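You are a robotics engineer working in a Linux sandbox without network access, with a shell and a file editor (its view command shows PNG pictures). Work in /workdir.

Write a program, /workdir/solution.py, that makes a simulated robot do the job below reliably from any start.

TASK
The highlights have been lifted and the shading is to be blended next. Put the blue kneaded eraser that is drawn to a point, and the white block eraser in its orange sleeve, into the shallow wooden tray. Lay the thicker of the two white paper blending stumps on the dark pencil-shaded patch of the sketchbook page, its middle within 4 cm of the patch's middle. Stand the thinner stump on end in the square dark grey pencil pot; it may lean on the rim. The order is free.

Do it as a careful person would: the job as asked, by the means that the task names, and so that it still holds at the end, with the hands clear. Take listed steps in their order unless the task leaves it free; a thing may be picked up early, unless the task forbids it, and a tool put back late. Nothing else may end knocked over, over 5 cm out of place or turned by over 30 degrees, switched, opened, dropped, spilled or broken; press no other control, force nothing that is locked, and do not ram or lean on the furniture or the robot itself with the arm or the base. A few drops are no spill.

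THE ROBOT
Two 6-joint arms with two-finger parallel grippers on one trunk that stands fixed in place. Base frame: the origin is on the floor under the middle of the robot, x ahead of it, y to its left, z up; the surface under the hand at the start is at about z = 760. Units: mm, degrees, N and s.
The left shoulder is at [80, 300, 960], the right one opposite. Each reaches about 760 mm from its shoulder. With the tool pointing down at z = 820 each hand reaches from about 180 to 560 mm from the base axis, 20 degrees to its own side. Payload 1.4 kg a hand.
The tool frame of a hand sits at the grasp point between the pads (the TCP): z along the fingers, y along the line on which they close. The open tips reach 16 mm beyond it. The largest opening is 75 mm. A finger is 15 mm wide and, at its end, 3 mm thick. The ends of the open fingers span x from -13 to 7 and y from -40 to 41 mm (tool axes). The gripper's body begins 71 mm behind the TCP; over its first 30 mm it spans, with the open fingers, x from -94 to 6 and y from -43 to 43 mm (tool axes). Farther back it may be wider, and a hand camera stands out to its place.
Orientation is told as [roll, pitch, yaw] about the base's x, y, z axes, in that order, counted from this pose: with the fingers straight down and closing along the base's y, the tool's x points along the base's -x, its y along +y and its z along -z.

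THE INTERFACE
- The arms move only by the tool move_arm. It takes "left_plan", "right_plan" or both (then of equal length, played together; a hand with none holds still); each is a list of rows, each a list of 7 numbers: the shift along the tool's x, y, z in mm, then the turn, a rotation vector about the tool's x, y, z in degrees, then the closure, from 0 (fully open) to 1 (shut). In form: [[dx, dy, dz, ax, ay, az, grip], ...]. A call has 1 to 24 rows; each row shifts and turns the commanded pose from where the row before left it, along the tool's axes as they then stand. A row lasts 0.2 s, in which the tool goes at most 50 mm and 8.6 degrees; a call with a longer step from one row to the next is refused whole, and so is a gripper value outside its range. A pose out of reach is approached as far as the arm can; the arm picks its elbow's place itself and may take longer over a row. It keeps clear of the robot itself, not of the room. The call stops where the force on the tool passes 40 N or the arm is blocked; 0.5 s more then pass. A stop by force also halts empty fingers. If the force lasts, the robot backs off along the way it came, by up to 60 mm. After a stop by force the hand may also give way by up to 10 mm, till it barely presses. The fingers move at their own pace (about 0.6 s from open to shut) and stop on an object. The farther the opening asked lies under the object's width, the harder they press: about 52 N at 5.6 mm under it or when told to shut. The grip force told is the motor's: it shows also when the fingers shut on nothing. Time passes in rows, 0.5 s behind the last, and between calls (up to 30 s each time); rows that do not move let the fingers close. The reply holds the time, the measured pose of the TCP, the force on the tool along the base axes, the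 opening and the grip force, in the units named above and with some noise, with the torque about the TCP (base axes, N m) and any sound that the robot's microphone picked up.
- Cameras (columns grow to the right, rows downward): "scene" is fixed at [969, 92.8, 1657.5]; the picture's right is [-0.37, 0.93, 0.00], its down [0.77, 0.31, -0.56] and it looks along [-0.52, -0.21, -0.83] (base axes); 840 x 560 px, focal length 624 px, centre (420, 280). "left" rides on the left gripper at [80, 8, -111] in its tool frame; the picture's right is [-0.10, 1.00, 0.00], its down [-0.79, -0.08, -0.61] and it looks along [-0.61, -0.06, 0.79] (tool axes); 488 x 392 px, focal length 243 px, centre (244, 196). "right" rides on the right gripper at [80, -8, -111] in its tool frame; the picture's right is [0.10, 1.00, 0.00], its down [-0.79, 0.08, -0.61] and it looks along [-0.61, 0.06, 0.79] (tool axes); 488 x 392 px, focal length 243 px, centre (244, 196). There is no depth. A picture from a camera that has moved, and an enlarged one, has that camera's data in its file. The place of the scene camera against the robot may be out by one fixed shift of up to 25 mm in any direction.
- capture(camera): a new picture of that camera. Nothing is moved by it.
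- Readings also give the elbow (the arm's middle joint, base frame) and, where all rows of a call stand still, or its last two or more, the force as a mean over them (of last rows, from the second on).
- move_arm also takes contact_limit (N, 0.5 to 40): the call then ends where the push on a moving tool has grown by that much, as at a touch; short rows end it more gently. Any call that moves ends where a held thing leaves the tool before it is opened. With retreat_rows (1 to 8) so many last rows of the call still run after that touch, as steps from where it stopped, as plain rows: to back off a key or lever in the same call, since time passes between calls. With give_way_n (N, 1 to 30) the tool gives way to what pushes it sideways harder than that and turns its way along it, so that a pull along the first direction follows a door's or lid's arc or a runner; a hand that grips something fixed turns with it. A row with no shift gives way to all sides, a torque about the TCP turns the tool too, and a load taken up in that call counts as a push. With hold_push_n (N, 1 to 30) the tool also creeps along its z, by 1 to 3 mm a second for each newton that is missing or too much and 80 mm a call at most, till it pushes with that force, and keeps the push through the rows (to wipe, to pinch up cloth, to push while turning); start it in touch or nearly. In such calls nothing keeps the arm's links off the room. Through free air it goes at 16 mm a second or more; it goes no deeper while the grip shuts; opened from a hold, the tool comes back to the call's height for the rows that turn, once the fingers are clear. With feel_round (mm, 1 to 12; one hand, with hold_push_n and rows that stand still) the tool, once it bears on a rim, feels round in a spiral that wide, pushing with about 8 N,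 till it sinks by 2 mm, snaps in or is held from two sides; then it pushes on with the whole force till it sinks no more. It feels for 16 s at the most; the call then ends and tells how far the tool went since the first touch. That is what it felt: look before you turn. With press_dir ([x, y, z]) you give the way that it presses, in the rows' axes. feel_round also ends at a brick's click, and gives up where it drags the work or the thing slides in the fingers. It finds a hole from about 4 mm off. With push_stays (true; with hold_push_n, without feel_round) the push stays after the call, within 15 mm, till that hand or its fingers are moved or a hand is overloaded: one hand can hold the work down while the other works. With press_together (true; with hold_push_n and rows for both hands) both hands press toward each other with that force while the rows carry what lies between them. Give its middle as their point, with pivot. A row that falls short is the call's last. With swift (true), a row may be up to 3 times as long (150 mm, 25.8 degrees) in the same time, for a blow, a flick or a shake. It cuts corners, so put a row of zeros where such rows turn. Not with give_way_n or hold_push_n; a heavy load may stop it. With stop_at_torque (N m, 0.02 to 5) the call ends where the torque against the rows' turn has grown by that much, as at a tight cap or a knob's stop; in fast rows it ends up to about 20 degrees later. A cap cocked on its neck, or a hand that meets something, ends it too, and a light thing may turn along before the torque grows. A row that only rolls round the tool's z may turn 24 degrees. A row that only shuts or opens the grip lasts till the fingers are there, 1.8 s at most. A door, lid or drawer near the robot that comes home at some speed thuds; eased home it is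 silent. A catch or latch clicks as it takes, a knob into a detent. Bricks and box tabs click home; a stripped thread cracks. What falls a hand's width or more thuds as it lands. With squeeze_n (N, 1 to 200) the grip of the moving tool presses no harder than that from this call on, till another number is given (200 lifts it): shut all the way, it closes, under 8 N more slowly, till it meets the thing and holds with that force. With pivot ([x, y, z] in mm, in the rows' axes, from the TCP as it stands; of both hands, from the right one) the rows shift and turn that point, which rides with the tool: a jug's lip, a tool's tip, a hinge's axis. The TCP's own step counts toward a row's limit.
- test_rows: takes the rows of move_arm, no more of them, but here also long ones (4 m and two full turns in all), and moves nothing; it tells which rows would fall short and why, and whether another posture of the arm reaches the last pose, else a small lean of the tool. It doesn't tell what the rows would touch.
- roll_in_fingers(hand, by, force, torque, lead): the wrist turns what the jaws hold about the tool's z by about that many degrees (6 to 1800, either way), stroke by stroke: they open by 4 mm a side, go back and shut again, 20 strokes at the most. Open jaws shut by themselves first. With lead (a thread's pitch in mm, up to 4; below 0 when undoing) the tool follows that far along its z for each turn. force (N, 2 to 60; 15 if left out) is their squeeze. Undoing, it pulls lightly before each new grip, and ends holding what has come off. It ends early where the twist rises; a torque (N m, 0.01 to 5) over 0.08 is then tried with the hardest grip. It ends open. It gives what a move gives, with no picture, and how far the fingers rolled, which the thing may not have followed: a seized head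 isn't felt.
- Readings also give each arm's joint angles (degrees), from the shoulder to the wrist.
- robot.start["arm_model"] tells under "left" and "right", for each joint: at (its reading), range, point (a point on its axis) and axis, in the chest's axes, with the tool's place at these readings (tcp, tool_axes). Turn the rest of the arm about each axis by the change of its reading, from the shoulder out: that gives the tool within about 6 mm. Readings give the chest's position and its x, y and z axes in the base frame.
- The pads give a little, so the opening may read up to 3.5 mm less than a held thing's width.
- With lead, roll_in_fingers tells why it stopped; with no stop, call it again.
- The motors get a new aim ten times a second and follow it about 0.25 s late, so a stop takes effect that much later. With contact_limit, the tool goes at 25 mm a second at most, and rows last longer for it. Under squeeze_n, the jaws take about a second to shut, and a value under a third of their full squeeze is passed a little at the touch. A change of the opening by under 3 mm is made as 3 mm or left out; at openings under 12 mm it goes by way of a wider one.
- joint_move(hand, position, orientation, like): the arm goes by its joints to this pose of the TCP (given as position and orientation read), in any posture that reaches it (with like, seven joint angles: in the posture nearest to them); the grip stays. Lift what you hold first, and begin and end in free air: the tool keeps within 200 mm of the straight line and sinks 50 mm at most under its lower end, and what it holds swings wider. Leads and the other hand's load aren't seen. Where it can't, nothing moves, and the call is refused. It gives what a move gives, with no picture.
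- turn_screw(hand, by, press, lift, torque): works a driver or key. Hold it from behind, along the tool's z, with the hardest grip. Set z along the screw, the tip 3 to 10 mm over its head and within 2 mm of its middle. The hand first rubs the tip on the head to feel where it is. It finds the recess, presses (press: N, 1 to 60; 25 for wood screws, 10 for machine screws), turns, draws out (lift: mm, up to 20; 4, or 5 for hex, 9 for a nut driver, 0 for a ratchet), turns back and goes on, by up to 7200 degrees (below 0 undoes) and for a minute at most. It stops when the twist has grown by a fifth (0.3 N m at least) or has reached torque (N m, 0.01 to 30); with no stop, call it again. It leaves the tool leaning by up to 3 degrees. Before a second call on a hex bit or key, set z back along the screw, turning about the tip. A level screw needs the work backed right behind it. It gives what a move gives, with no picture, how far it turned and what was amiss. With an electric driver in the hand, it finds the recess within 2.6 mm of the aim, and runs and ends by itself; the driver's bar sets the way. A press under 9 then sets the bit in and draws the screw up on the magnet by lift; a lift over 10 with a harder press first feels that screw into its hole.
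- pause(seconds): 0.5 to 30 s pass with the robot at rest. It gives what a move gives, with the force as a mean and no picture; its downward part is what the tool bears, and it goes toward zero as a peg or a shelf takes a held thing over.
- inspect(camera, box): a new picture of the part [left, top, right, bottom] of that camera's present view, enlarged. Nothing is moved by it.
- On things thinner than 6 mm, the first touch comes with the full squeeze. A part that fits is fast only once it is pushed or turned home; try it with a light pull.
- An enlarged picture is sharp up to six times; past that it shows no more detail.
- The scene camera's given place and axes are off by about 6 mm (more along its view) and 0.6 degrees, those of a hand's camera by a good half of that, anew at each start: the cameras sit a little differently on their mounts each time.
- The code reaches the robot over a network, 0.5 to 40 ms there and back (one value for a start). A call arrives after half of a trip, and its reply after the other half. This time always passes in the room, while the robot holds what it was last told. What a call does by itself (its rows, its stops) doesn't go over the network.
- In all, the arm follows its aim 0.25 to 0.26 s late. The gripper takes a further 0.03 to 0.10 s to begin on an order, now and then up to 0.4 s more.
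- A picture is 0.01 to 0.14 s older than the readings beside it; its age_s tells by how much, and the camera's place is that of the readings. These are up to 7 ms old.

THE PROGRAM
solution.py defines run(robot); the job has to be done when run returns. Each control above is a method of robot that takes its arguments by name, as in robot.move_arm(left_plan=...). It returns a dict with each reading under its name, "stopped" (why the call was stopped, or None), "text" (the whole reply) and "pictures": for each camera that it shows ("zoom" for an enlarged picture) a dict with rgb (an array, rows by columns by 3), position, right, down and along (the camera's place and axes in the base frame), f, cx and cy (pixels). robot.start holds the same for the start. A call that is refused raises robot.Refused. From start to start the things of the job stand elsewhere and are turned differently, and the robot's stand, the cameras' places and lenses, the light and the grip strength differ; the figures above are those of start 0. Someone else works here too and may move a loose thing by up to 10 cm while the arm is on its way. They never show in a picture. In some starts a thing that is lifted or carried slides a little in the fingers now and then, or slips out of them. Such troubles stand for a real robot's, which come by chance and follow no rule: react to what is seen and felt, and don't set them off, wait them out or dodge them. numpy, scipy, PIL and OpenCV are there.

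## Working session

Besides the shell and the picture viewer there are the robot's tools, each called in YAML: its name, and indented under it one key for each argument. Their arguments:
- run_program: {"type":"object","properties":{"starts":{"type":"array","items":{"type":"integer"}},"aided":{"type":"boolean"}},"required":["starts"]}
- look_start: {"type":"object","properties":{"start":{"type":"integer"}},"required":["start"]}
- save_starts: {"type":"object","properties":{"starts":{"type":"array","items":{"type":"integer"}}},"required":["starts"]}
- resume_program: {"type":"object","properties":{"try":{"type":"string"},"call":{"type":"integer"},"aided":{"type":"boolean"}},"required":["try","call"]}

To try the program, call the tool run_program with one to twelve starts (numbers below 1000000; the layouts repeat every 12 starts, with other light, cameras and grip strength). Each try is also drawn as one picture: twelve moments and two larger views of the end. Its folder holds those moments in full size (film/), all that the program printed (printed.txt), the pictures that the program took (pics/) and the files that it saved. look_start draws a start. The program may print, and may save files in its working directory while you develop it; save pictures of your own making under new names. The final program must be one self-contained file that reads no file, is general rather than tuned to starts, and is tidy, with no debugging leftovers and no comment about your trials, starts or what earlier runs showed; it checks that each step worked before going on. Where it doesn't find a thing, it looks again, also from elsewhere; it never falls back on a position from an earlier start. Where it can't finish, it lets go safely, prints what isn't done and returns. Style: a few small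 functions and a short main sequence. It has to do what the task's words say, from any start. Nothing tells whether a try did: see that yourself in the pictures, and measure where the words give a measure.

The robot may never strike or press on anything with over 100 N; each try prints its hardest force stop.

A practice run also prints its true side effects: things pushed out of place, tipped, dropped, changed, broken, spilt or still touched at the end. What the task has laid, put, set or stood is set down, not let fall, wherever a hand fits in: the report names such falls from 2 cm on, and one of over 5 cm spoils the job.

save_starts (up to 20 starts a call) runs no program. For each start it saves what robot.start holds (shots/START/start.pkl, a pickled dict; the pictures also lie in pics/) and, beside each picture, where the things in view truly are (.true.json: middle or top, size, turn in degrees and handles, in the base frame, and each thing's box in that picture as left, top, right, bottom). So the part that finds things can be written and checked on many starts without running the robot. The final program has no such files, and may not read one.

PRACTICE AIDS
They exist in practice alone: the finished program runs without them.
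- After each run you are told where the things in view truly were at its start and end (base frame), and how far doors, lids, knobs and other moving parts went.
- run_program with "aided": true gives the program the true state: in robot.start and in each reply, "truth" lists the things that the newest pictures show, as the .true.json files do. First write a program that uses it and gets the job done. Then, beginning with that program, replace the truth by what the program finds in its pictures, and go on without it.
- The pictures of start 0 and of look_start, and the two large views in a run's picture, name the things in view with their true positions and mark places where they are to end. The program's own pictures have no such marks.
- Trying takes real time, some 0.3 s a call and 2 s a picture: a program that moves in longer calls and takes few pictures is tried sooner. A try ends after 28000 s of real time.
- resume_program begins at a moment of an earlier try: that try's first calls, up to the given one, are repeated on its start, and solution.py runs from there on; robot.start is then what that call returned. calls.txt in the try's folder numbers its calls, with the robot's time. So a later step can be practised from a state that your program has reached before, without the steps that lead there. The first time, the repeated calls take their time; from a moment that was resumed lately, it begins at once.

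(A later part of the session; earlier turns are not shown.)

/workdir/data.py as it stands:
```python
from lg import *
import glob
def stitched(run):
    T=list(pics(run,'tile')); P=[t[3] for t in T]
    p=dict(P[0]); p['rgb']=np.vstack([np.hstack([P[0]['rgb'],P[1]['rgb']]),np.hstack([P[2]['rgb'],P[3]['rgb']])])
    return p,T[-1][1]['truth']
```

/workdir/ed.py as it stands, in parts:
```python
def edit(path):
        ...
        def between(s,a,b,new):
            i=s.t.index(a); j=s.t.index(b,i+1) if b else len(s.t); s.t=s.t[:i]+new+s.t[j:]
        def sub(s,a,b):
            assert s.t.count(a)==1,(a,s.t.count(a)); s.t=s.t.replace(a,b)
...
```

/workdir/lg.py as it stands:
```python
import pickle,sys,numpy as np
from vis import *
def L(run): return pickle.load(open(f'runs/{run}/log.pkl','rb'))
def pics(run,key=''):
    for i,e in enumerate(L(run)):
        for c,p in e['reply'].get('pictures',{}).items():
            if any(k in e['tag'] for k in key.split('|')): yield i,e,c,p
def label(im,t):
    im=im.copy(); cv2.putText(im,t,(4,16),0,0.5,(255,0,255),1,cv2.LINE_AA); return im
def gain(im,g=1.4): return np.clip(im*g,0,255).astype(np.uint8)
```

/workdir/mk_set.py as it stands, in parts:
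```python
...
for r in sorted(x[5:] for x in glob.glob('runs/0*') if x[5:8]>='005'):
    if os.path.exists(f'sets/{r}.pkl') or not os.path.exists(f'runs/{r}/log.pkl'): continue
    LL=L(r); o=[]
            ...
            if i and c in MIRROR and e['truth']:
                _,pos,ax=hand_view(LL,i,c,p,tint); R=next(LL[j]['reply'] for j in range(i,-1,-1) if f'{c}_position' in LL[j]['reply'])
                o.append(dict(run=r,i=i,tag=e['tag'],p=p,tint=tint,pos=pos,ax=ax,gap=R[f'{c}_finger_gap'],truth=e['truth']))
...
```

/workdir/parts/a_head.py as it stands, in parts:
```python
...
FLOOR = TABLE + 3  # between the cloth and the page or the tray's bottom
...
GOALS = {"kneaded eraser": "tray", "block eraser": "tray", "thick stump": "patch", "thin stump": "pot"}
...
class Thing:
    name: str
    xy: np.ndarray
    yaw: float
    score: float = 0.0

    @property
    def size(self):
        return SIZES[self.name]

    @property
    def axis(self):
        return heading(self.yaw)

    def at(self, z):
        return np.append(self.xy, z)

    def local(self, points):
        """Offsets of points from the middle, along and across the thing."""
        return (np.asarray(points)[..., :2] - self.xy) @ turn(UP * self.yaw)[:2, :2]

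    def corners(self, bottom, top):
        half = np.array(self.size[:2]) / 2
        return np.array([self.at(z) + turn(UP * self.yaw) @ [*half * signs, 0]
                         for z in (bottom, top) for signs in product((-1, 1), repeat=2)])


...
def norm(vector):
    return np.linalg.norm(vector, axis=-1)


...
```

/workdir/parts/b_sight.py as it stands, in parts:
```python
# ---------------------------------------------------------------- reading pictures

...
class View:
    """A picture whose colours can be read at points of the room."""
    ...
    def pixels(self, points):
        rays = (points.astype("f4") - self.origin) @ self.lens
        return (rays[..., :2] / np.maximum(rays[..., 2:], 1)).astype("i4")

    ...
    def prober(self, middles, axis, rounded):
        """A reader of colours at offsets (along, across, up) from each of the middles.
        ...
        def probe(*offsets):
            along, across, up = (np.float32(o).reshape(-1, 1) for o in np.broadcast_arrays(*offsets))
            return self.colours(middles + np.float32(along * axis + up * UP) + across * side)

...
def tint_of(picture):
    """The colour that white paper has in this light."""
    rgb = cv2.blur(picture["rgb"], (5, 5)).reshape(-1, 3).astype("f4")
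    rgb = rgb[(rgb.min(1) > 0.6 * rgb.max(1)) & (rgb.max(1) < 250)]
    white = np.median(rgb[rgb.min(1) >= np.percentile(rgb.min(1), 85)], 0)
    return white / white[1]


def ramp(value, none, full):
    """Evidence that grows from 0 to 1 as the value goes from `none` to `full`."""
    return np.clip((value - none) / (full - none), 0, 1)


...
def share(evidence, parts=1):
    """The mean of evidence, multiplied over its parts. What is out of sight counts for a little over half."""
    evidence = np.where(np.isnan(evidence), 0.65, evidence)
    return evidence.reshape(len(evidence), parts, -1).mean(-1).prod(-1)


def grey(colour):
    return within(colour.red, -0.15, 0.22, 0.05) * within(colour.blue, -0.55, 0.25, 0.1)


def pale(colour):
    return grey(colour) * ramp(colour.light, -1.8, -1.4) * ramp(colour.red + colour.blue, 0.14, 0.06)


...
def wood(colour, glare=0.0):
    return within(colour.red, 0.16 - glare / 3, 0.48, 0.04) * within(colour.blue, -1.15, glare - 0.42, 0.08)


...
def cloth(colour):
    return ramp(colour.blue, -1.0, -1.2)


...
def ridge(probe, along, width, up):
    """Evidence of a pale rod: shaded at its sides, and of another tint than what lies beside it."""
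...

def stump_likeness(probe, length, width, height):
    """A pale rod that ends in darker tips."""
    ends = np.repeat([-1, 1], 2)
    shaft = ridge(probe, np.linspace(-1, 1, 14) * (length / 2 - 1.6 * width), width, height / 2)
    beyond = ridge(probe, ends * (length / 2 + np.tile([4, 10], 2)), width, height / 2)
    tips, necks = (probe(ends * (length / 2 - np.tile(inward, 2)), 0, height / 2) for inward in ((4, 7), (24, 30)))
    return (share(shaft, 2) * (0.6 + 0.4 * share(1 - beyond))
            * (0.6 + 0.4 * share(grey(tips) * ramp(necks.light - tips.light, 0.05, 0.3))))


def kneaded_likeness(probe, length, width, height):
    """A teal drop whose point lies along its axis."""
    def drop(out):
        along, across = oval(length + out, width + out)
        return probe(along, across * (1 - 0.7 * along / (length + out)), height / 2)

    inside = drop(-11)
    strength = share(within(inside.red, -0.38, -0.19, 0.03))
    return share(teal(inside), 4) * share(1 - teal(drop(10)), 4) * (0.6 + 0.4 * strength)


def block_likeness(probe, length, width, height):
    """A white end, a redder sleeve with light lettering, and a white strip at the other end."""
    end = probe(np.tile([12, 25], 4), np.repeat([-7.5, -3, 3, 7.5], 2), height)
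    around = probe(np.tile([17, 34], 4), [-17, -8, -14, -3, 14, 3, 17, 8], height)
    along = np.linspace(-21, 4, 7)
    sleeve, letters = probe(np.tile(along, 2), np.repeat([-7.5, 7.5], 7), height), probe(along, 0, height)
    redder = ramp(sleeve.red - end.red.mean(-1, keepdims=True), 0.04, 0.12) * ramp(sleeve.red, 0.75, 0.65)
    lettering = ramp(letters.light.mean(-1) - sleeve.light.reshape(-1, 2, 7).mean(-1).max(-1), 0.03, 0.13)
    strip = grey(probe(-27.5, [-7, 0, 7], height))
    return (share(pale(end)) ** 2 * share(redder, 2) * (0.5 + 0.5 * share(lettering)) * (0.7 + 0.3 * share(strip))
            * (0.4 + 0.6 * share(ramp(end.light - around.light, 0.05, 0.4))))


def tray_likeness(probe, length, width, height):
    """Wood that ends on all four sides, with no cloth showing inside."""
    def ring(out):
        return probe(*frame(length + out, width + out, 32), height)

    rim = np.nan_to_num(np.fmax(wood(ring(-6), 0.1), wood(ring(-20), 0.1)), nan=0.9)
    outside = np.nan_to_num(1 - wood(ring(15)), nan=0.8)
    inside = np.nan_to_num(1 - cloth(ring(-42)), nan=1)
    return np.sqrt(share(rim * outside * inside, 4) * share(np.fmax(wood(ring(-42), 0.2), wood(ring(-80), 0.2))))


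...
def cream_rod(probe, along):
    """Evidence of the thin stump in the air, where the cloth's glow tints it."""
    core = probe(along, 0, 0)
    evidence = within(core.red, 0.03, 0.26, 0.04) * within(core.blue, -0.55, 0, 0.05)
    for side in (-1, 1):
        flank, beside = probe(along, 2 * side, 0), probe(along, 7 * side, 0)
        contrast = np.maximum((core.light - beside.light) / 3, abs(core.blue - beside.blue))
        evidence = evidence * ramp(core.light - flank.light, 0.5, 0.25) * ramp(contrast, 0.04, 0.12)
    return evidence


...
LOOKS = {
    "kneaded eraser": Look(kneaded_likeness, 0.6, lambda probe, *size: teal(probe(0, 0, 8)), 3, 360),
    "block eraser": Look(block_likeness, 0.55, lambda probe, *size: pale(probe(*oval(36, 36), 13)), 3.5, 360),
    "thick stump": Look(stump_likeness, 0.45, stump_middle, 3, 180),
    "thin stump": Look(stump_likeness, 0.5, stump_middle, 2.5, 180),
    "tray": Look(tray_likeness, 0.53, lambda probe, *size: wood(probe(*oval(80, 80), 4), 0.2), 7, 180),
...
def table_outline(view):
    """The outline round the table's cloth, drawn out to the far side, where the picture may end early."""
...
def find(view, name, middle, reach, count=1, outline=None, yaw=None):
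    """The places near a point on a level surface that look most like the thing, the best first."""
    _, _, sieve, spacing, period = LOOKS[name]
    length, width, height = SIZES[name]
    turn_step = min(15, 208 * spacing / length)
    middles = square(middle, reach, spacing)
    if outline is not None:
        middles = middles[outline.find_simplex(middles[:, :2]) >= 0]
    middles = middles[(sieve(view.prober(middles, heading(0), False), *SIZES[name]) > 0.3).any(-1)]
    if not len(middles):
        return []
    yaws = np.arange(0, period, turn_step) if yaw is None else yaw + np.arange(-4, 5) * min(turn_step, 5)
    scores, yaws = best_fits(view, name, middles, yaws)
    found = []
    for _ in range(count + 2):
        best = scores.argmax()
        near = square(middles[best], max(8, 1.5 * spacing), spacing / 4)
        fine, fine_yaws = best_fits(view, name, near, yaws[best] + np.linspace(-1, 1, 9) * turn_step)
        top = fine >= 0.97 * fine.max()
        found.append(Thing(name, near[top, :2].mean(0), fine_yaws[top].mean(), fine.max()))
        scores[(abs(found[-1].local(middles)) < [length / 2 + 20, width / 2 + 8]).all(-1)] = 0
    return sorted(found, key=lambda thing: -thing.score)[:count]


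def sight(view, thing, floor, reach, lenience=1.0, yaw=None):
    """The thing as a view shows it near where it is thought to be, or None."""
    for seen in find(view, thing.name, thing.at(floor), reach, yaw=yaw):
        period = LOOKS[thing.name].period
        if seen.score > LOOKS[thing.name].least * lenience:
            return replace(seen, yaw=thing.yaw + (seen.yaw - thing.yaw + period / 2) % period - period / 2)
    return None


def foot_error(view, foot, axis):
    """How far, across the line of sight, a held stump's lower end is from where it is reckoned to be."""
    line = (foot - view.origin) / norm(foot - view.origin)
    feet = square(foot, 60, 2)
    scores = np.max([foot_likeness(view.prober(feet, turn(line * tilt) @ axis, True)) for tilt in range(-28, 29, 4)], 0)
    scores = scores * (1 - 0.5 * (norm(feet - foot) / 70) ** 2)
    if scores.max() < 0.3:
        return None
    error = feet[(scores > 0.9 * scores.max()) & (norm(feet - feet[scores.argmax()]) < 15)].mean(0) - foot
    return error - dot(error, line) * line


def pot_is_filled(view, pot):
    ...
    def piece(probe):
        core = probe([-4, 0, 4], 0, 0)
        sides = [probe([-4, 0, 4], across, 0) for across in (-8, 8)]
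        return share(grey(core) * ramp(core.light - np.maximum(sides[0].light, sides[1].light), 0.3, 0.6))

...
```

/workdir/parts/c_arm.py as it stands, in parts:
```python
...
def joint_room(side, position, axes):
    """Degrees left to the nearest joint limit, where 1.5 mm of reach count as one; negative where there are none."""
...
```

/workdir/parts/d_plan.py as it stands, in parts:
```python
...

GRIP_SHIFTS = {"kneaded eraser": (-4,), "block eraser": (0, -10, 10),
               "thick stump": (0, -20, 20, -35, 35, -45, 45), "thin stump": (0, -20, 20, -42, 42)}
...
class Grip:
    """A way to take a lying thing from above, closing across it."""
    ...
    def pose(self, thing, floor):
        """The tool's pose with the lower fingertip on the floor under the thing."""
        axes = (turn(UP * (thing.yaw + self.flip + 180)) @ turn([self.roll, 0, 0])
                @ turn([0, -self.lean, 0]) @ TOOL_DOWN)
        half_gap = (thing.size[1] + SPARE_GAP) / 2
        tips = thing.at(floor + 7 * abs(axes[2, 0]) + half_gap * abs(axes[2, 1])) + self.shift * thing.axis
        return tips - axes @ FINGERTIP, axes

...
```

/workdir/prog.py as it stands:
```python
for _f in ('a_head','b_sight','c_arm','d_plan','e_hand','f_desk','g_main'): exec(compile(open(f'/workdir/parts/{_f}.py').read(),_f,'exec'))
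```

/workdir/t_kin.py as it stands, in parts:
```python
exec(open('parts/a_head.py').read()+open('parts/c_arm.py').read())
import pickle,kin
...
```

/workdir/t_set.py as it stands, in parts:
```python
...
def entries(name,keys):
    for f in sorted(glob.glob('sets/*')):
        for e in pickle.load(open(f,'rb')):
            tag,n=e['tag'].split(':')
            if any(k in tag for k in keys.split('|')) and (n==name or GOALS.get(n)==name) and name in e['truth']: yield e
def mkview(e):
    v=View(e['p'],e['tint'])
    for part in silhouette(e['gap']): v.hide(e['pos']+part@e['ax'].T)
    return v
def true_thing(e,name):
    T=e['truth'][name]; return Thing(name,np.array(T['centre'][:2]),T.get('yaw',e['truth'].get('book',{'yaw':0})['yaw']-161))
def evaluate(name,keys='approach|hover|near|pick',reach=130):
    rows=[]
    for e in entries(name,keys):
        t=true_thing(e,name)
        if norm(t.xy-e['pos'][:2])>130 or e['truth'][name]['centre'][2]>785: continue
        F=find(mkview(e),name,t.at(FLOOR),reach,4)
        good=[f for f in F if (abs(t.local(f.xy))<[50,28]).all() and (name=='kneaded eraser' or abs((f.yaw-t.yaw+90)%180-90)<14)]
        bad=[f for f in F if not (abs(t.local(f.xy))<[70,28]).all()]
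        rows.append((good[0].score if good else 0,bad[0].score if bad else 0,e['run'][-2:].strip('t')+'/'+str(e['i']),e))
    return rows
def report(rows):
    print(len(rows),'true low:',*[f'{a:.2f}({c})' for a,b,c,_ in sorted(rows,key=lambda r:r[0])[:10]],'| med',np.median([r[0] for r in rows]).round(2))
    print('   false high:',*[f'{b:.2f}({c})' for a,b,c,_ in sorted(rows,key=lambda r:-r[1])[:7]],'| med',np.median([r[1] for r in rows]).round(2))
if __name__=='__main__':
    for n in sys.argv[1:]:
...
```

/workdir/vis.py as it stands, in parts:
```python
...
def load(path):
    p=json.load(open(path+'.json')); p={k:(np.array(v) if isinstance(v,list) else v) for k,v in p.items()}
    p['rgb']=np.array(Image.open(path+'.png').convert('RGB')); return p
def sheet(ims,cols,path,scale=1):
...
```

View /workdir/v/a.png

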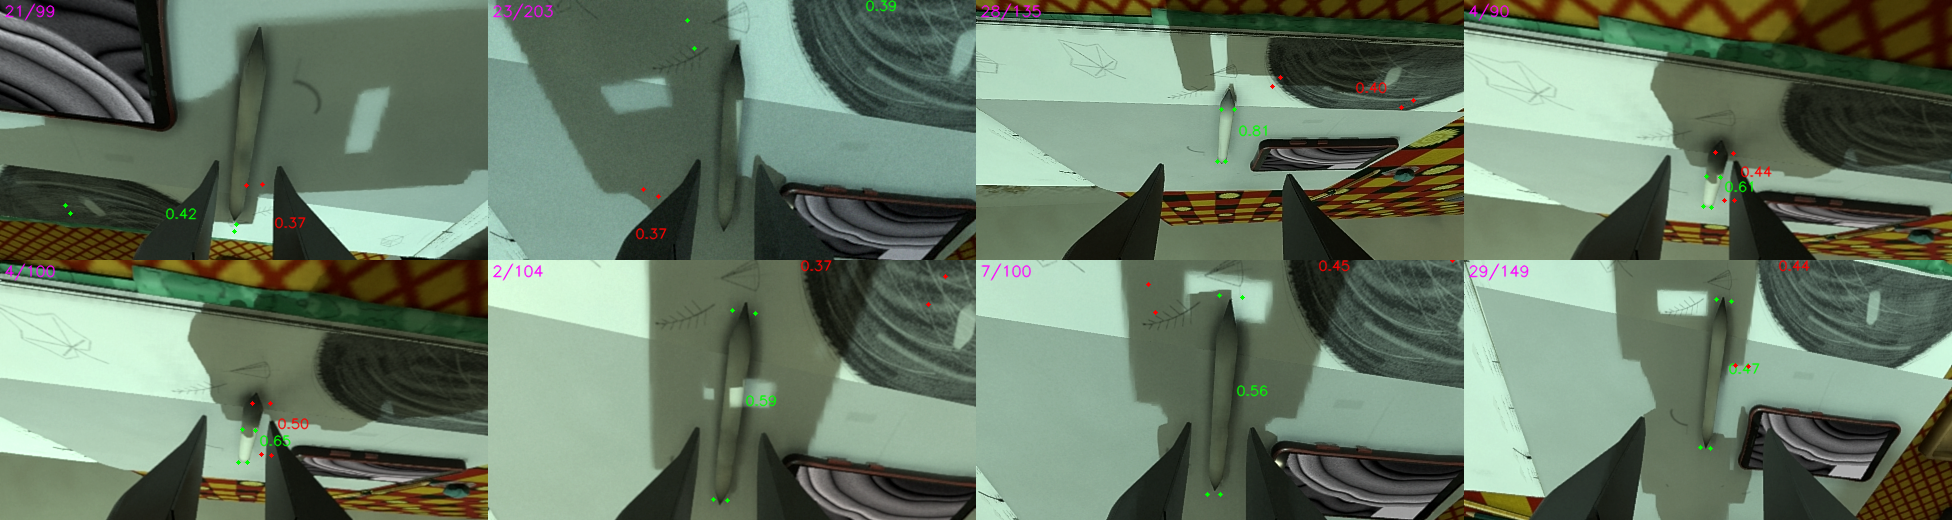

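```bash
cd /workdir && cat > t_tmp.py <<'E'
from t_set import *
np.set_printoptions(precision=2,suppress=True,linewidth=170)
def dump(v,f):
    pr=v.prober(f.at(FLOOR)[None],f.axis,False); a=np.linspace(-21,4,7)
    S=[pr(a,c,13) for c in (-7.5,0,7.5)]; E=pr(np.tile([12,25],4),np.repeat([-7.5,-3,3,7.5],2),13)
    print(' light',np.array([s.light.mean() for s in S]+[E.light.mean()]),'red',np.array([s.red.mean() for s in S]+[E.red.mean()]),'blue',np.array([s.blue.mean() for s in S]+[E.blue.mean()]))
for e in entries('block eraser','approach|hover|near|pick'):
    key=e['run'][-2:].strip('t')+'/'+str(e['i']); t=true_thing(e,'block eraser')
    if key in('23/123','23/125','27/56','3/58','25/62','22/61','1/57','20/56','2/61','23/114'):
        v=mkview(e)
        if key=='23/114':
            px=np.array([243,112.]); p=e['p']; d=np.array(p['along'])+np.array(p['right'])*(px[0]-p['cx'])/p['f']+np.array(p['down'])*(px[1]-p['cy'])/p['f']
            q=p['position']+d*(776-p['position'][2])/d[2]; print(q,t); f=Thing(t.name,q[:2],t.yaw+180*(t.axis@e['ax'][:,0]>0))
        else: f=find(v,t.name,np.append(e['pos'][:2],FLOOR),100,1)[0]
        print(key,round(f.score,2),end=''); dump(v,f)
E
python t_tmp.py; python - <<'E'
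from t_set import *
ims=[]
for e in entries('block eraser','approach|hover|near|pick'):
    key=e['run'][-2:].strip('t')+'/'+str(e['i'])
    if key in('27/56','3/58','25/62','22/61','23/114','26/98'): ims.append(label(cv2.resize(gain(e['p']['rgb'][50:210,180:310],1.4),None,fx=2,fy=2,interpolation=cv2.INTER_CUBIC),key))
sheet(ims,6,'v/a.png')
E
```

```text
3/58 0.69 light [-1.37 -0.46 -2.49 -0.28] red [ 0.34  0.08  0.41 -0.  ] blue [-1.1  -0.28 -1.53 -0.1 ]
1/57 0.84 light [-1.44 -0.49 -1.19  0.08] red [0.4  0.14 0.36 0.05] blue [-1.02 -0.36 -0.86 -0.12]
2/61 0.94 light [-1.61 -0.3  -1.95  0.29] red [0.46 0.15 0.48 0.03] blue [-1.36 -0.38 -1.51 -0.11]
20/56 1.0 light [-2.45 -0.22 -0.65 -0.03] red [0.62 0.22 0.42 0.12] blue [-1.98 -0.47 -0.83 -0.3 ]
22/61 0.89 light [-2.32 -1.01 -2.44  0.  ] red [0.53 0.23 0.55 0.09] blue [-1.6  -0.61 -1.7  -0.21]
[321.17 250.9  776.  ] Thing(name='block eraser', xy=array([322., 255.]), yaw=-96.0, score=0.0)
23/114 0.0 light [-0.41  0.25 -0.55 -0.5 ] red [0.07 0.04 0.08 0.06] blue [-0.1  -0.08 -0.16 -0.22]
23/123 0.63 light [-1.09 -0.3  -0.45 -0.38] red [0.22 0.13 0.13 0.01] blue [-0.24 -0.04 -0.06 -0.09]
23/125 0.69 light [-0.54 -0.27 -0.43 -0.44] red [0.2  0.1  0.13 0.  ] blue [-0.13  0.   -0.03 -0.08]
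25/62 0.71 light [-1.79 -0.79 -1.38  0.23] red [0.52 0.26 0.46 0.1 ] blue [-1.25 -0.6  -1.   -0.21]
27/56 0.65 light [-1.51 -1.09 -1.43 -0.28] red [0.46 0.25 0.45 0.06] blue [-1.36 -0.68 -1.28 -0.22]
```

View /workdir/v/a.png

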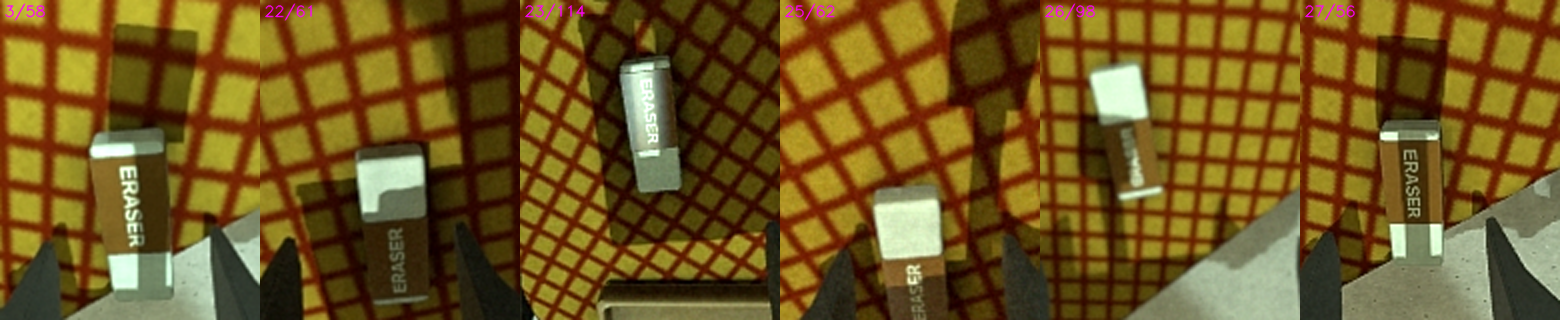

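```bash
cd /workdir && cat > t_sc.py <<'E'
# scene views (surveys) of all logs: true and false scores.  usage: t_sc.py name...
from t_set import *
import os
def build():
    os.makedirs('scenes',exist_ok=True)
    for r in sorted(x[5:] for x in glob.glob('runs/0*') if x[5:8]>='009'):
        if os.path.exists(f'scenes/{r}.pkl') or not os.path.exists(f'runs/{r}/log.pkl'): continue
        LL=L(r); o=[]; last=None
        if 'scene' not in LL[0]['reply'].get('pictures',{}): continue
        tint=tint_of(LL[0]['reply']['pictures']['scene'])
        I=[i for i,e in enumerate(LL) if e['call']=='inspect' and ('tile' in e['tag'] or 'survey' in e['tag'])][3::4]
        for i in I:
            key=[np.round(np.array(t['centre'])/8).tolist() for t in LL[i]['truth'].values()]
            if key==last or not key: continue
            last=key; R=[LL[j]['reply']['pictures']['zoom'] for j in range(i-3,i+1)]
            p=dict(R[0],rgb=np.vstack([np.hstack([R[0]['rgb'],R[1]['rgb']]),np.hstack([R[2]['rgb'],R[3]['rgb']])]))
            o.append(dict(run=r,i=i,p=p,tint=tint,truth=LL[i]['truth'],first=not o))
        pickle.dump(o,open(f'scenes/{r}.pkl','wb'))
def scenes(first=True,since=''):
    for f in sorted(glob.glob('scenes/*')):
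        if f[7:]<since: continue
        for e in pickle.load(open(f,'rb')):
            if e['first'] or not first: yield e
def sc_eval(names,first=True,since=''):
    rows={n:[] for n in names}
    for e in scenes(first,since):
        v=View(e['p'],e['tint']); ol=table_outline(v)
        for name in names:
            if name not in e['truth'] or (name!='pot' and e['truth'][name]['centre'][2]>785): continue
            t=true_thing(e,name); F=find(v,name,DESK+[0,0,3],400,4,ol)
            good=[f for f in F if norm(f.xy-t.xy)<50]; bad=[f for f in F if norm(f.xy-t.xy)>75]
            if name=='thin stump': bad=[f for f in bad if norm(f.xy-true_thing(e,'thick stump').xy)>70]
            rows[name].append((good[0].score if good else 0,bad[0].score if bad else 0,e['run'].split('start')[1]+'/'+str(e['i']),None))
    for n in names: print(n); report(rows[n])
if __name__=='__main__':
    build(); sc_eval([next(k for k in SIZES if k.startswith(n)) for n in sys.argv[1:]])
E
python - <<'E'
from ed import edit
with edit('parts/b_sight.py') as e:
    e.between('def stump_likeness','def kneaded_likeness','''def stump_likeness(probe, length, width, height):
    """A pale rod that ends in slim tips, which are darker than the page or greyer than the cloth."""
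    def tip(along):
        core, sides = probe(along, 0, height / 2), [probe(along, across, height / 2) for across in (-5.5, 5.5)]
        return grey(core) * np.minimum(*[np.maximum(ramp(side.light - core.light, 0.03, 0.2),
                                                    ramp(core.blue - side.blue, 0.15, 0.4)) for side in sides])

    ends = np.repeat([-1, 1], 2)
    shaft = ridge(probe, np.linspace(-1, 1, 14) * (length / 2 - 1.6 * width), width, height / 2)
    inside, beyond = (ends * (length / 2 + np.tile(out, 2)) for out in ((-4, -8), (4, 10)))
    return (share(shaft, 2) * (0.5 + 0.5 * share(tip(inside)))
            * (0.5 + 0.5 * share(1 - np.maximum(tip(beyond), ridge(probe, beyond, width, height / 2)))))


''')
    e.between('def block_likeness','def tray_likeness','''def block_likeness(probe, length, width, height):
    """A white end, an orange sleeve with light lettering, and a white strip. Glare may turn the sleeve grey."""
    end = probe(np.tile([12, 25], 4), np.repeat([-7.5, -3, 3, 7.5], 2), height)
    around = probe(np.tile([17, 34], 4), [-17, -8, -14, -3, 14, 3, 17, 8], height)
    along = np.linspace(-21, 4, 7)
    sleeve, beside = (probe(np.tile(along, 2), np.repeat([-across, across], 7), height) for across in (7.5, 19))
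    orange = (ramp(sleeve.red - end.red.mean(-1, keepdims=True), 0.04, 0.12) * ramp(sleeve.red, 0.75, 0.65)
              * ramp(end.blue.mean(-1, keepdims=True) - sleeve.blue, 0.0, 0.15))
    glaring = 0.9 * grey(sleeve) * np.maximum(cloth(beside), wood(beside))
    letters = probe(along, 0, height).light.mean(-1) - sleeve.light.reshape(-1, 2, 7).mean(-1).max(-1)
    strip = grey(probe(-27.5, [-7, 0, 7], height))
    return (share(pale(end)) ** 2 * share(np.fmax(orange, glaring), 2) * (0.5 + 0.5 * share(ramp(letters, 0.03, 0.13)))
            * (0.7 + 0.3 * share(strip)) * (0.4 + 0.6 * share(ramp(end.light - around.light, 0.05, 0.4))))


''')
E
cat ed.py | head -20; python -c "
from t_sc import *; build()"; python t_set.py thick block thin > o1 & python t_sc.py thick block thin > o2; wait; cat o1 o2
```

```text
def edit(path):
    class Ed:
        def __enter__(s): s.t=open(path).read(); return s
        def __exit__(s,*a):
            if a[0] is None: open(path,'w').write(s.t)
        def between(s,a,b,new):
            i=s.t.index(a); j=s.t.index(b,i+1) if b else len(s.t); s.t=s.t[:i]+new+s.t[j:]
        def sub(s,a,b):
            assert s.t.count(a)==1,(a,s.t.count(a)); s.t=s.t.replace(a,b)
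    return Ed()
thick stump
61 true low: 0.00(4/87) 0.00(4/97) 0.00(21/99) 0.00(22/107) 0.00(23/200) 0.00(28/135) 0.00(28/144) 0.00(28/153) 0.00(28/333) 0.00(28/342) | med 0.57
   false high: 0.49(4/100) 0.47(4/90) 0.42(27/109) 0.39(2/97) 0.39(7/93) 0.39(4/97) 0.39(9/103) | med 0.35
block eraser
55 true low: 0.65(27/56) 0.70(3/58) 0.70(25/62) 0.73(27/59) 0.73(25/59) 0.84(3/55) 0.86(7/55) 0.88(1/57) 0.89(22/61) 0.90(23/114) | med 1.0
   false high: 0.51(26/98) 0.44(5/56) 0.43(3/51) 0.40(28/99) 0.40(21/51) 0.40(20/56) 0.40(22/61) | med 0.32
thin stump
72 true low: 0.35(26/198) 0.69(1/141) 0.70(25/154) 0.71(7/189) 0.72(2/150) 0.72(24/139) 0.72(20/149) 0.75(0/186) 0.75(5/145) 0.75(7/192) | med 0.79
   false high: 0.64(26/201) 0.41(24/185) 0.39(1/144) 0.39(3/139) 0.38(27/157) 0.36(28/162) 0.35(25/147) | med 0.31
thick stump
22 true low: 0.56(120/7) 0.59(29/6) 0.61(23/6) 0.61(26/6) 0.62(123/7) 0.63(22/6) 0.63(124/7) 0.63(122/7) 0.64(129/7) 0.67(130/7) | med 0.68
   false high: 0.45(131/7) 0.42(29/6) 0.41(121/7) 0.39(26/6) 0.39(122/7) 0.37(124/7) 0.36(21/6) | med 0.35
block eraser
22 true low: 0.84(27/6) 0.89(124/7) 0.97(123/7) 1.00(120/7) 1.00(121/7) 1.00(122/7) 1.00(125/7) 1.00(126/7) 1.00(127/7) 1.00(128/7) | med 1.0
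   false high: 0.69(21/6) 0.67(29/6) 0.65(123/7) 0.60(120/7) 0.57(125/7) 0.56(22/6) 0.53(129/7) | med 0.48
thin stump
22 true low: 0.70(121/7) 0.75(28/6) 0.86(25/6) 0.86(124/7) 0.99(128/7) 1.00(120/7) 1.00(122/7) 1.00(123/7) 1.00(125/7) 1.00(126/7) | med 1.0
   false high: 0.43(24/6) 0.43(131/7) 0.43(25/6) 0.43(128/7) 0.42(126/7) 0.41(29/6) 0.41(22/6) | med 0.38
```

```bash
cd /workdir && cat > t_tmp.py <<'E'
from t_sc import *
def rect(v,f):
    a,c=np.meshgrid(np.arange(-95,95.1,0.5),np.arange(-18,18.1,0.5))
    C=v.prober(f.at(FLOOR)[None],f.axis,True)(a,c,6)
    L=np.nan_to_num(C.light.reshape(a.shape),nan=-3); B=np.nan_to_num(C.blue.reshape(a.shape)); m=np.median(L[20:52,60:320]); b=np.median(B[30:42,60:320])
    im=np.vstack([np.clip(150+(L-m)*200,0,255),np.clip(128+(B-b)*700,0,255)]).astype('u1'); im=np.dstack([im]*3)
    for x in (45,335): im[:8,x]=im[66:80,x]=(255,0,0)
    return im
ims=[]
for e in scenes():
    k=e['run'].split('start')[1]
    if k in('120','29','23','124'):
        v=View(e['p'],e['tint']); t=true_thing(e,'thick stump'); ims.append(label(rect(v,find(v,t.name,t.at(FLOOR),45)[0]),k))
for e in entries('thick stump','approach|hover|near|pick'):
    k=e['run'][-2:].strip('t')+'/'+str(e['i'])
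    if k in('4/87','4/90','21/99','22/107','23/200','28/135','27/98','7/100'):
        v=mkview(e); t=true_thing(e,'thick stump'); F=find(v,t.name,t.at(FLOOR),45,1,yaw=t.yaw); ims.append(label(rect(v,F[0]),k+f' {F[0].score:.2f} {t.local(F[0].xy).round()}'))
sheet(ims,4,'v/a.png')
E
python t_tmp.py
```

```text
(no output)
```

View /workdir/v/a.png

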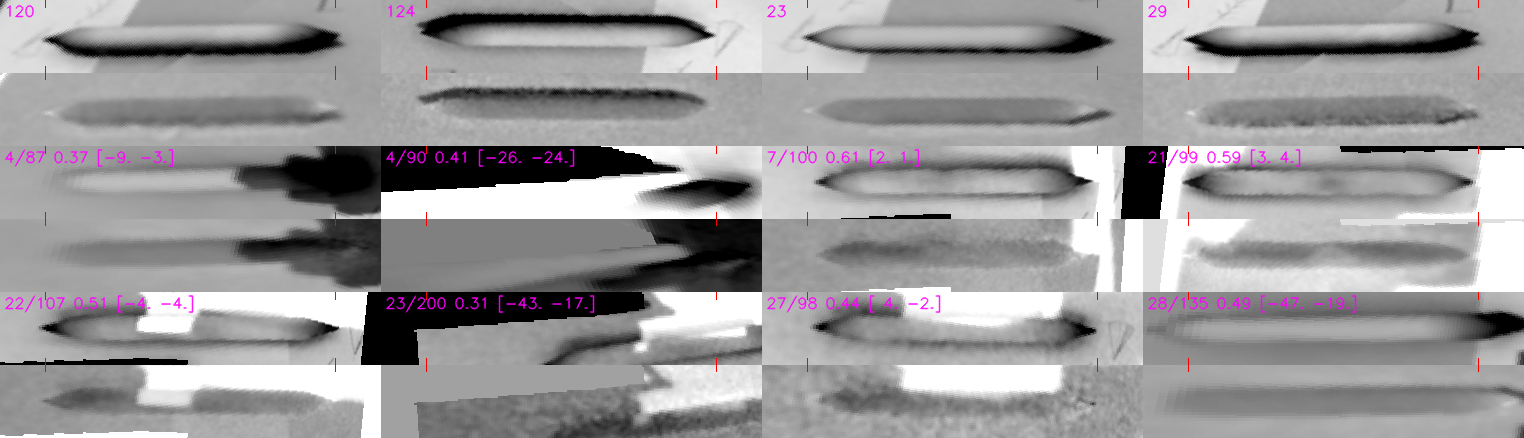

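```bash
cd /workdir && cat > t_tmp.py <<'E'
from t_sc import *
import prog
V=[(View(e['p'],e['tint']),e,'s') for e in scenes()]
H=[(mkview(e),e,'h') for e in entries('thick stump','approach|hover|near|pick') if norm(true_thing(e,'thick stump').xy-e['pos'][:2])<110 and e['ax'][2,2]<-0.9]
def make(ins,acr,side,w1,w2,bey,lo,hi):
    def f(probe,length,width,height):
        def tip(along):
            cores=[probe(along,a,height/2) for a in acr]; core=cores[len(acr)//2]; dk=np.min([c.light for c in cores],0)
            sides=[probe(along,a,height/2) for a in (-side,side)]
            return grey(core)*np.minimum(*[np.maximum(ramp(s.light-dk,lo,hi),ramp(core.blue-s.blue,0.15,0.4)) for s in sides])
        ends=np.repeat([-1,1],2)
        shaft=ridge(probe,np.linspace(-1,1,14)*(length/2-1.6*width),width,height/2)
        inside,beyond=(ends*(length/2+np.tile(o,2)) for o in (ins,bey))
        return share(shaft,2)*(1-w1+w1*share(tip(inside)))*(1-w2+w2*share(1-np.maximum(tip(beyond),ridge(probe,beyond,width,height/2))))
    return f
for P in [((-4,-8),(0,),5.5,.5,.5,(4,10),.03,.2),((-2,-5),(0,),7,.5,.5,(6,12),.03,.2),((-2,-5),(-1.2,0,1.2),7,.5,.5,(6,12),.03,.2),((-3,-7),(-1.5,0,1.5),8,.5,.5,(6,12),.05,.2),((-3,-6),(0,),8,.4,.4,(7,13),.02,.12)]:
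    LOOKS['thick stump']=LOOKS['thick stump']._replace(likeness=make(*P))
    o=[]
    for S in (V,H):
        s=[(lambda t:find(v,t.name,t.at(FLOOR),30,1,yaw=t.yaw)[0].score)(true_thing(e,'thick stump')) for v,e,_ in S]
        o.append(np.percentile(s,[0,10,50]).round(2))
    print(P,*o)
E
python t_tmp.py
```

```text
((-4, -8), (0,), 5.5, 0.5, 0.5, (4, 10), 0.03, 0.2) [0.59 0.6  0.7 ] [0.3  0.45 0.59]
((-2, -5), (0,), 7, 0.5, 0.5, (6, 12), 0.03, 0.2) [0.66 0.74 0.84] [0.28 0.45 0.64]
((-2, -5), (-1.2, 0, 1.2), 7, 0.5, 0.5, (6, 12), 0.03, 0.2) [0.7  0.74 0.83] [0.28 0.45 0.64]
((-3, -7), (-1.5, 0, 1.5), 8, 0.5, 0.5, (6, 12), 0.05, 0.2) [0.71 0.76 0.84] [0.29 0.45 0.65]
((-3, -6), (0,), 8, 0.4, 0.4, (7, 13), 0.02, 0.12) [0.71 0.75 0.84] [0.31 0.47 0.66]
```

```bash
cd /workdir && cat > t_ev.py <<'E'
# chance events: things that jump while no hand holds them
from data import *
from prog import *
for r in sys.argv[1:] or sorted(x[5:] for x in glob.glob('runs/0*') if x[5:8]>='005'):
    try: LL=L(r)
    except Exception: continue
    last={}; 
    for i,e in enumerate(LL):
        R=e['reply']
        for n,T in e['truth'].items():
            c=np.array(T['centre'])
            if n in last and norm(c-last[n])>12:
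                near=[norm(np.array(R[s+'_position'])-c) for s in MIRROR if s+'_position' in R and R[s+'_finger_gap']<40]
                if not near or min(near)>90: print(r,i,n,last[n],'->',c,e['tag'][-50:])
            last[n]=c
E
python t_ev.py | cut -c1-170; python - <<'E'
from prog import *
t=Thing('thick stump',np.array([685.,-25]),178.)
for side in MIRROR:
    print(side,[(lean,shift,roll,round(float(joint_room(side,*Grip(side,shift,0,lean,roll).pose(t,FLOOR))))) for lean in (30,40) for shift in (45,54) for roll in (0,6 if side=='right' else -6)])
E
```

```text
005_start3 191 thin stump [622.  69. 828.] -> [618.  93. 822.] 
005_start3 192 thin stump [618.  93. 822.] -> [621.  75. 806.] 
005_start4 27 kneaded eraser [607. 110. 807.] -> [607. 109. 774.] 
008_start2 46 kneaded eraser [326.  14. 775.] -> [325.  26. 774.] 
008_start5 160 pot [625. 118. 809.] -> [657. 105. 809.] 
008_start5 161 pot [657. 105. 809.] -> [675. 107. 809.] 
008_start5 184 thin stump [645. 109. 823.] -> [643.  51. 764.] 
011_start24 228 thin stump [711.  -9. 827.] -> [699.  -6. 825.] fer/stand/let_go/rise/reach/follow/play:thin stump
011_start25 199 thin stump [599.  70. 826.] -> [591.  79. 824.] fer/stand/let_go/rise/reach/follow/play:thin stump
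left [(30, 45, 0, -99), (30, 45, -6, -99), (30, 54, 0, -99), (30, 54, -6, -99), (40, 45, 0, -99), (40, 45, -6, -99), (40, 54, 0, -99), (40, 54, -6, 2)]
right [(30, 45, 0, -99), (30, 45, 6, -99), (30, 54, 0, -99), (30, 54, 6, -99), (40, 45, 0, 4), (40, 45, 6, 11), (40, 54, 0, 9), (40, 54, 6, 17)]
```

```bash
cd /workdir && python - <<'E'
from ed import edit
with edit('parts/a_head.py') as e:
    e.sub("    score: float = 0.0\n","    score: float = 0.0\n    floor: float = FLOOR  # the height of what it lies on\n")
with edit('parts/b_sight.py') as e:
    e.sub("for across in (-5.5, 5.5)]","for across in (-8, 8)]")
    e.sub("ramp(side.light - core.light, 0.03, 0.2),\n","ramp(side.light - core.light, 0.02, 0.12),\n")
    e.sub("((-4, -8), (4, 10))","((-3, -6), (7, 13))")
    e.sub("fine_yaws[top].mean(), fine.max()))","fine_yaws[top].mean(), fine.max(), middle[2]))")
    e.between("def sight(","def foot_error",'''def sight(view, thing, reach, lenience=1.0, aligned=False):
    """The thing as a view shows it near where it is thought to be (if `aligned`, turned much as thought), or None."""
    look = LOOKS[thing.name]
    for seen in find(view, thing.name, thing.at(thing.floor), reach, yaw=thing.yaw if aligned else None):
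        if seen.score > look.least * lenience:
            return replace(seen, yaw=thing.yaw + (seen.yaw - thing.yaw + look.period / 2) % look.period - look.period / 2)
    return None


def recognise(view, known):
    """The thing close to its known place. A hand's camera is not quite where it is read, so the height is fitted too."""
    def belief(seen):
        return seen.score * np.exp(-((seen.floor - FLOOR) / 45) ** 2 - (norm(seen.xy - known.xy) / 70) ** 2)

    fits = [sight(view, replace(known, floor=FLOOR + lift), 45, 0.7, True) for lift in range(-24, 25, 8)]
    return max(filter(None, fits), key=belief, default=None)


''')
E
cat > t_floor.py <<'E'
from t_set import *
import re,time
for name in GOALS:
    o=[]
    for e in entries(name,'approach'):
        t=true_thing(e,name)
        if norm(t.xy-e['pos'][:2])>150 or e['truth'][name]['centre'][2]>785: continue
        if name=='kneaded eraser' and e['i']>30: continue
        v=mkview(e); f0=find(v,name,t.at(FLOOR),60)
        if name in('kneaded eraser','block eraser') and f0: t.yaw=f0[0].yaw
        s=recognise(v,t)
        txt=open(f"runs/{e['run']}/dbg.txt").read().split('\n'); dz=None
        for l in txt:
            if l and int(l.split()[0])>e['i'] and ('touch' in l or 'plan' in l):
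                if 'touch' in l: dz=float(l.split('[')[1].split(']')[0].split()[2])
                break
        o.append(f"{e['run'][-2:]}:"+('NONE' if s is None else f"{s.score:.2f} z{s.floor-FLOOR:.0f}/{'?' if dz is None else int(dz)} ({t.local(s.xy)[0]:.0f},{t.local(s.xy)[1]:.0f})"))
    print(name,' | '.join(o))
E
time python t_floor.py
```

```text
kneaded eraser 20:1.00 z0/4 (2,-6) | 21:1.00 z0/4 (0,-2) | 22:0.87 z0/1 (3,10) | 23:1.00 z0/12 (-19,-17) | 24:0.99 z0/2 (11,12) | 25:1.00 z0/1 (15,10) | 26:1.00 z0/2 (-3,-8) | 26:1.00 z0/2 (-3,-9) | 27:1.00 z0/2 (3,1) | 28:1.00 z8/? (-7,1) | 28:1.00 z8/? (9,-2) | 28:0.98 z8/? (-10,1) | 28:0.96 z8/? (-6,1) | 28:1.00 z8/10 (8,-1) | 28:0.99 z8/10 (10,-2) | 29:1.00 z0/1 (9,8)
block eraser 20:1.00 z0/-5 (1,-2) | 21:1.00 z0/0 (-7,-6) | 22:0.92 z0/-4 (8,9) | 23:0.90 z0/? (8,3) | 24:1.00 z0/-2 (2,2) | 25:0.95 z0/-2 (6,-7) | 26:1.00 z0/-1 (-2,12) | 27:0.93 z0/-4 (-7,4) | 28:1.00 z0/0 (-3,13) | 29:1.00 z0/0 (12,7)
thick stump 20:0.69 z-8/4 (-3,4) | 21:0.82 z-8/4 (5,4) | 22:0.62 z0/3 (-7,-7) | 23:0.80 z-16/3 (-2,-3) | 24:0.81 z0/3 (-11,-6) | 25:0.77 z0/2 (-17,-1) | 26:0.86 z-8/3 (-8,-3) | 27:0.42 z0/? (4,-2) | 27:0.51 z-8/3 (1,-3) | 28:0.85 z24/? (4,-13) | 28:0.78 z24/? (4,-13) | 28:0.79 z24/? (6,-10) | 28:0.73 z16/? (-17,-14) | 28:0.71 z16/? (-16,-15) | 28:0.78 z24/? (7,-12) | 29:0.47 z0/3 (-10,-3)
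thin stump 20:0.95 z-16/-2 (2,1) | 20:0.91 z-8/-2 (7,2) | 21:0.98 z0/? (-6,-5) | 21:1.00 z-8/? (-8,-5) | 21:0.99 z0/? (-5,-6) | 21:0.96 z-8/? (-8,-5) | 21:0.96 z-8/? (-10,-6) | 21:1.00 z-8/3 (-10,-4) | 22:0.79 z0/-2 (-16,3) | 23:1.00 z-8/-3 (8,-2) | 24:0.88 z-8/-3 (12,1) | 24:1.00 z-8/-4 (5,3) | 25:0.86 z-16/-2 (-5,1) | 26:1.00 z16/9 (7,-15) | 26:1.00 z16/9 (2,-16) | 27:0.98 z-16/-9 (-2,-1) | 28:1.00 z-8/1 (-20,-4) | 29:0.96 z0/-2 (4,-8)
real	1m0.761s
user	0m59.881s
sys	0m0.424s
```

```bash
cd /workdir && sed -i 's/((-3, -6), (7, 13))/((-4, -7), (4, 11))/; s/FLOOR) \/ 45) \*\* 2/FLOOR) \/ 40) ** 2/' parts/b_sight.py && sed -i 's/^for name in GOALS:/for name in sys.argv[1:] or GOALS:/' t_floor.py && python t_floor.py "thick stump" "thin stump" > o1 & cd /workdir; sleep 1; python t_sc.py thick thin > o2; wait; cat o1 o2; cat > t_tmp.py <<'E'
from t_sc import *
ims=[]
for e in scenes():
    if e['run'].split('start')[1] in('21','29','123','120','125'):
        v=View(e['p'],e['tint']); f=find(v,'block eraser',DESK+[0,0,3],400,4,table_outline(v))[1]
        u=v.pixels(f.at(770.)[None])[0].clip(110,[1570,1010]); im=gain(e['p']['rgb'],1.3).copy()
        for q in v.pixels(f.corners(776,776)[:4]): cv2.circle(im,tuple(map(int,q)),3,(255,0,0),-1)
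        ims.append(label(im[u[1]-110:u[1]+110,u[0]-110:u[0]+110],f'{f.score:.2f}'))
sheet(ims,5,'v/a.png')
E
python t_tmp.py
```

```text
thick stump 20:0.61 z0/4 (0,5) | 21:0.78 z0/4 (2,3) | 22:0.63 z8/3 (-5,-7) | 23:0.76 z-8/3 (1,-2) | 24:0.73 z0/3 (-11,-6) | 25:0.79 z0/2 (-17,-1) | 26:0.86 z0/3 (-6,-2) | 27:0.44 z0/? (4,-2) | 27:0.51 z-8/3 (1,-2) | 28:0.77 z24/? (2,-12) | 28:0.71 z16/? (-17,-16) | 28:0.73 z16/? (-20,-13) | 28:0.73 z16/? (-17,-15) | 28:0.68 z16/? (-18,-16) | 28:0.71 z16/? (-19,-16) | 29:0.46 z0/3 (-9,-3)
thin stump 20:0.93 z-8/-2 (7,1) | 20:0.96 z-8/-2 (5,2) | 21:1.00 z0/? (-6,-5) | 21:0.99 z0/? (-5,-5) | 21:1.00 z0/? (-5,-6) | 21:1.00 z-8/? (-10,-5) | 21:0.96 z0/? (-6,-6) | 21:1.00 z0/3 (-8,-4) | 22:0.83 z-8/-2 (-8,2) | 23:1.00 z0/-3 (6,-1) | 24:0.95 z-8/-3 (12,1) | 24:1.00 z-8/-4 (5,3) | 25:0.81 z-8/-2 (-7,2) | 26:1.00 z16/9 (8,-15) | 26:0.99 z16/9 (3,-16) | 27:1.00 z-16/-9 (-1,-1) | 28:0.95 z0/1 (-16,-4) | 29:0.96 z0/-2 (3,-8)
thick stump
22 true low: 0.67(120/7) 0.71(29/6) 0.75(124/7) 0.77(23/6) 0.77(122/7) 0.77(22/6) 0.80(131/7) 0.81(28/6) 0.82(123/7) 0.83(20/6) | med 0.83
   false high: 0.48(131/7) 0.42(29/6) 0.41(23/6) 0.40(22/6) 0.39(130/7) 0.39(122/7) 0.39(25/6) | med 0.36
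thin stump
22 true low: 0.66(121/7) 0.77(28/6) 0.85(124/7) 0.86(25/6) 0.99(128/7) 1.00(120/7) 1.00(122/7) 1.00(123/7) 1.00(125/7) 1.00(126/7) | med 1.0
   false high: 0.47(26/6) 0.44(121/7) 0.44(131/7) 0.43(25/6) 0.43(24/6) 0.43(29/6) 0.43(23/6) | med 0.42
```

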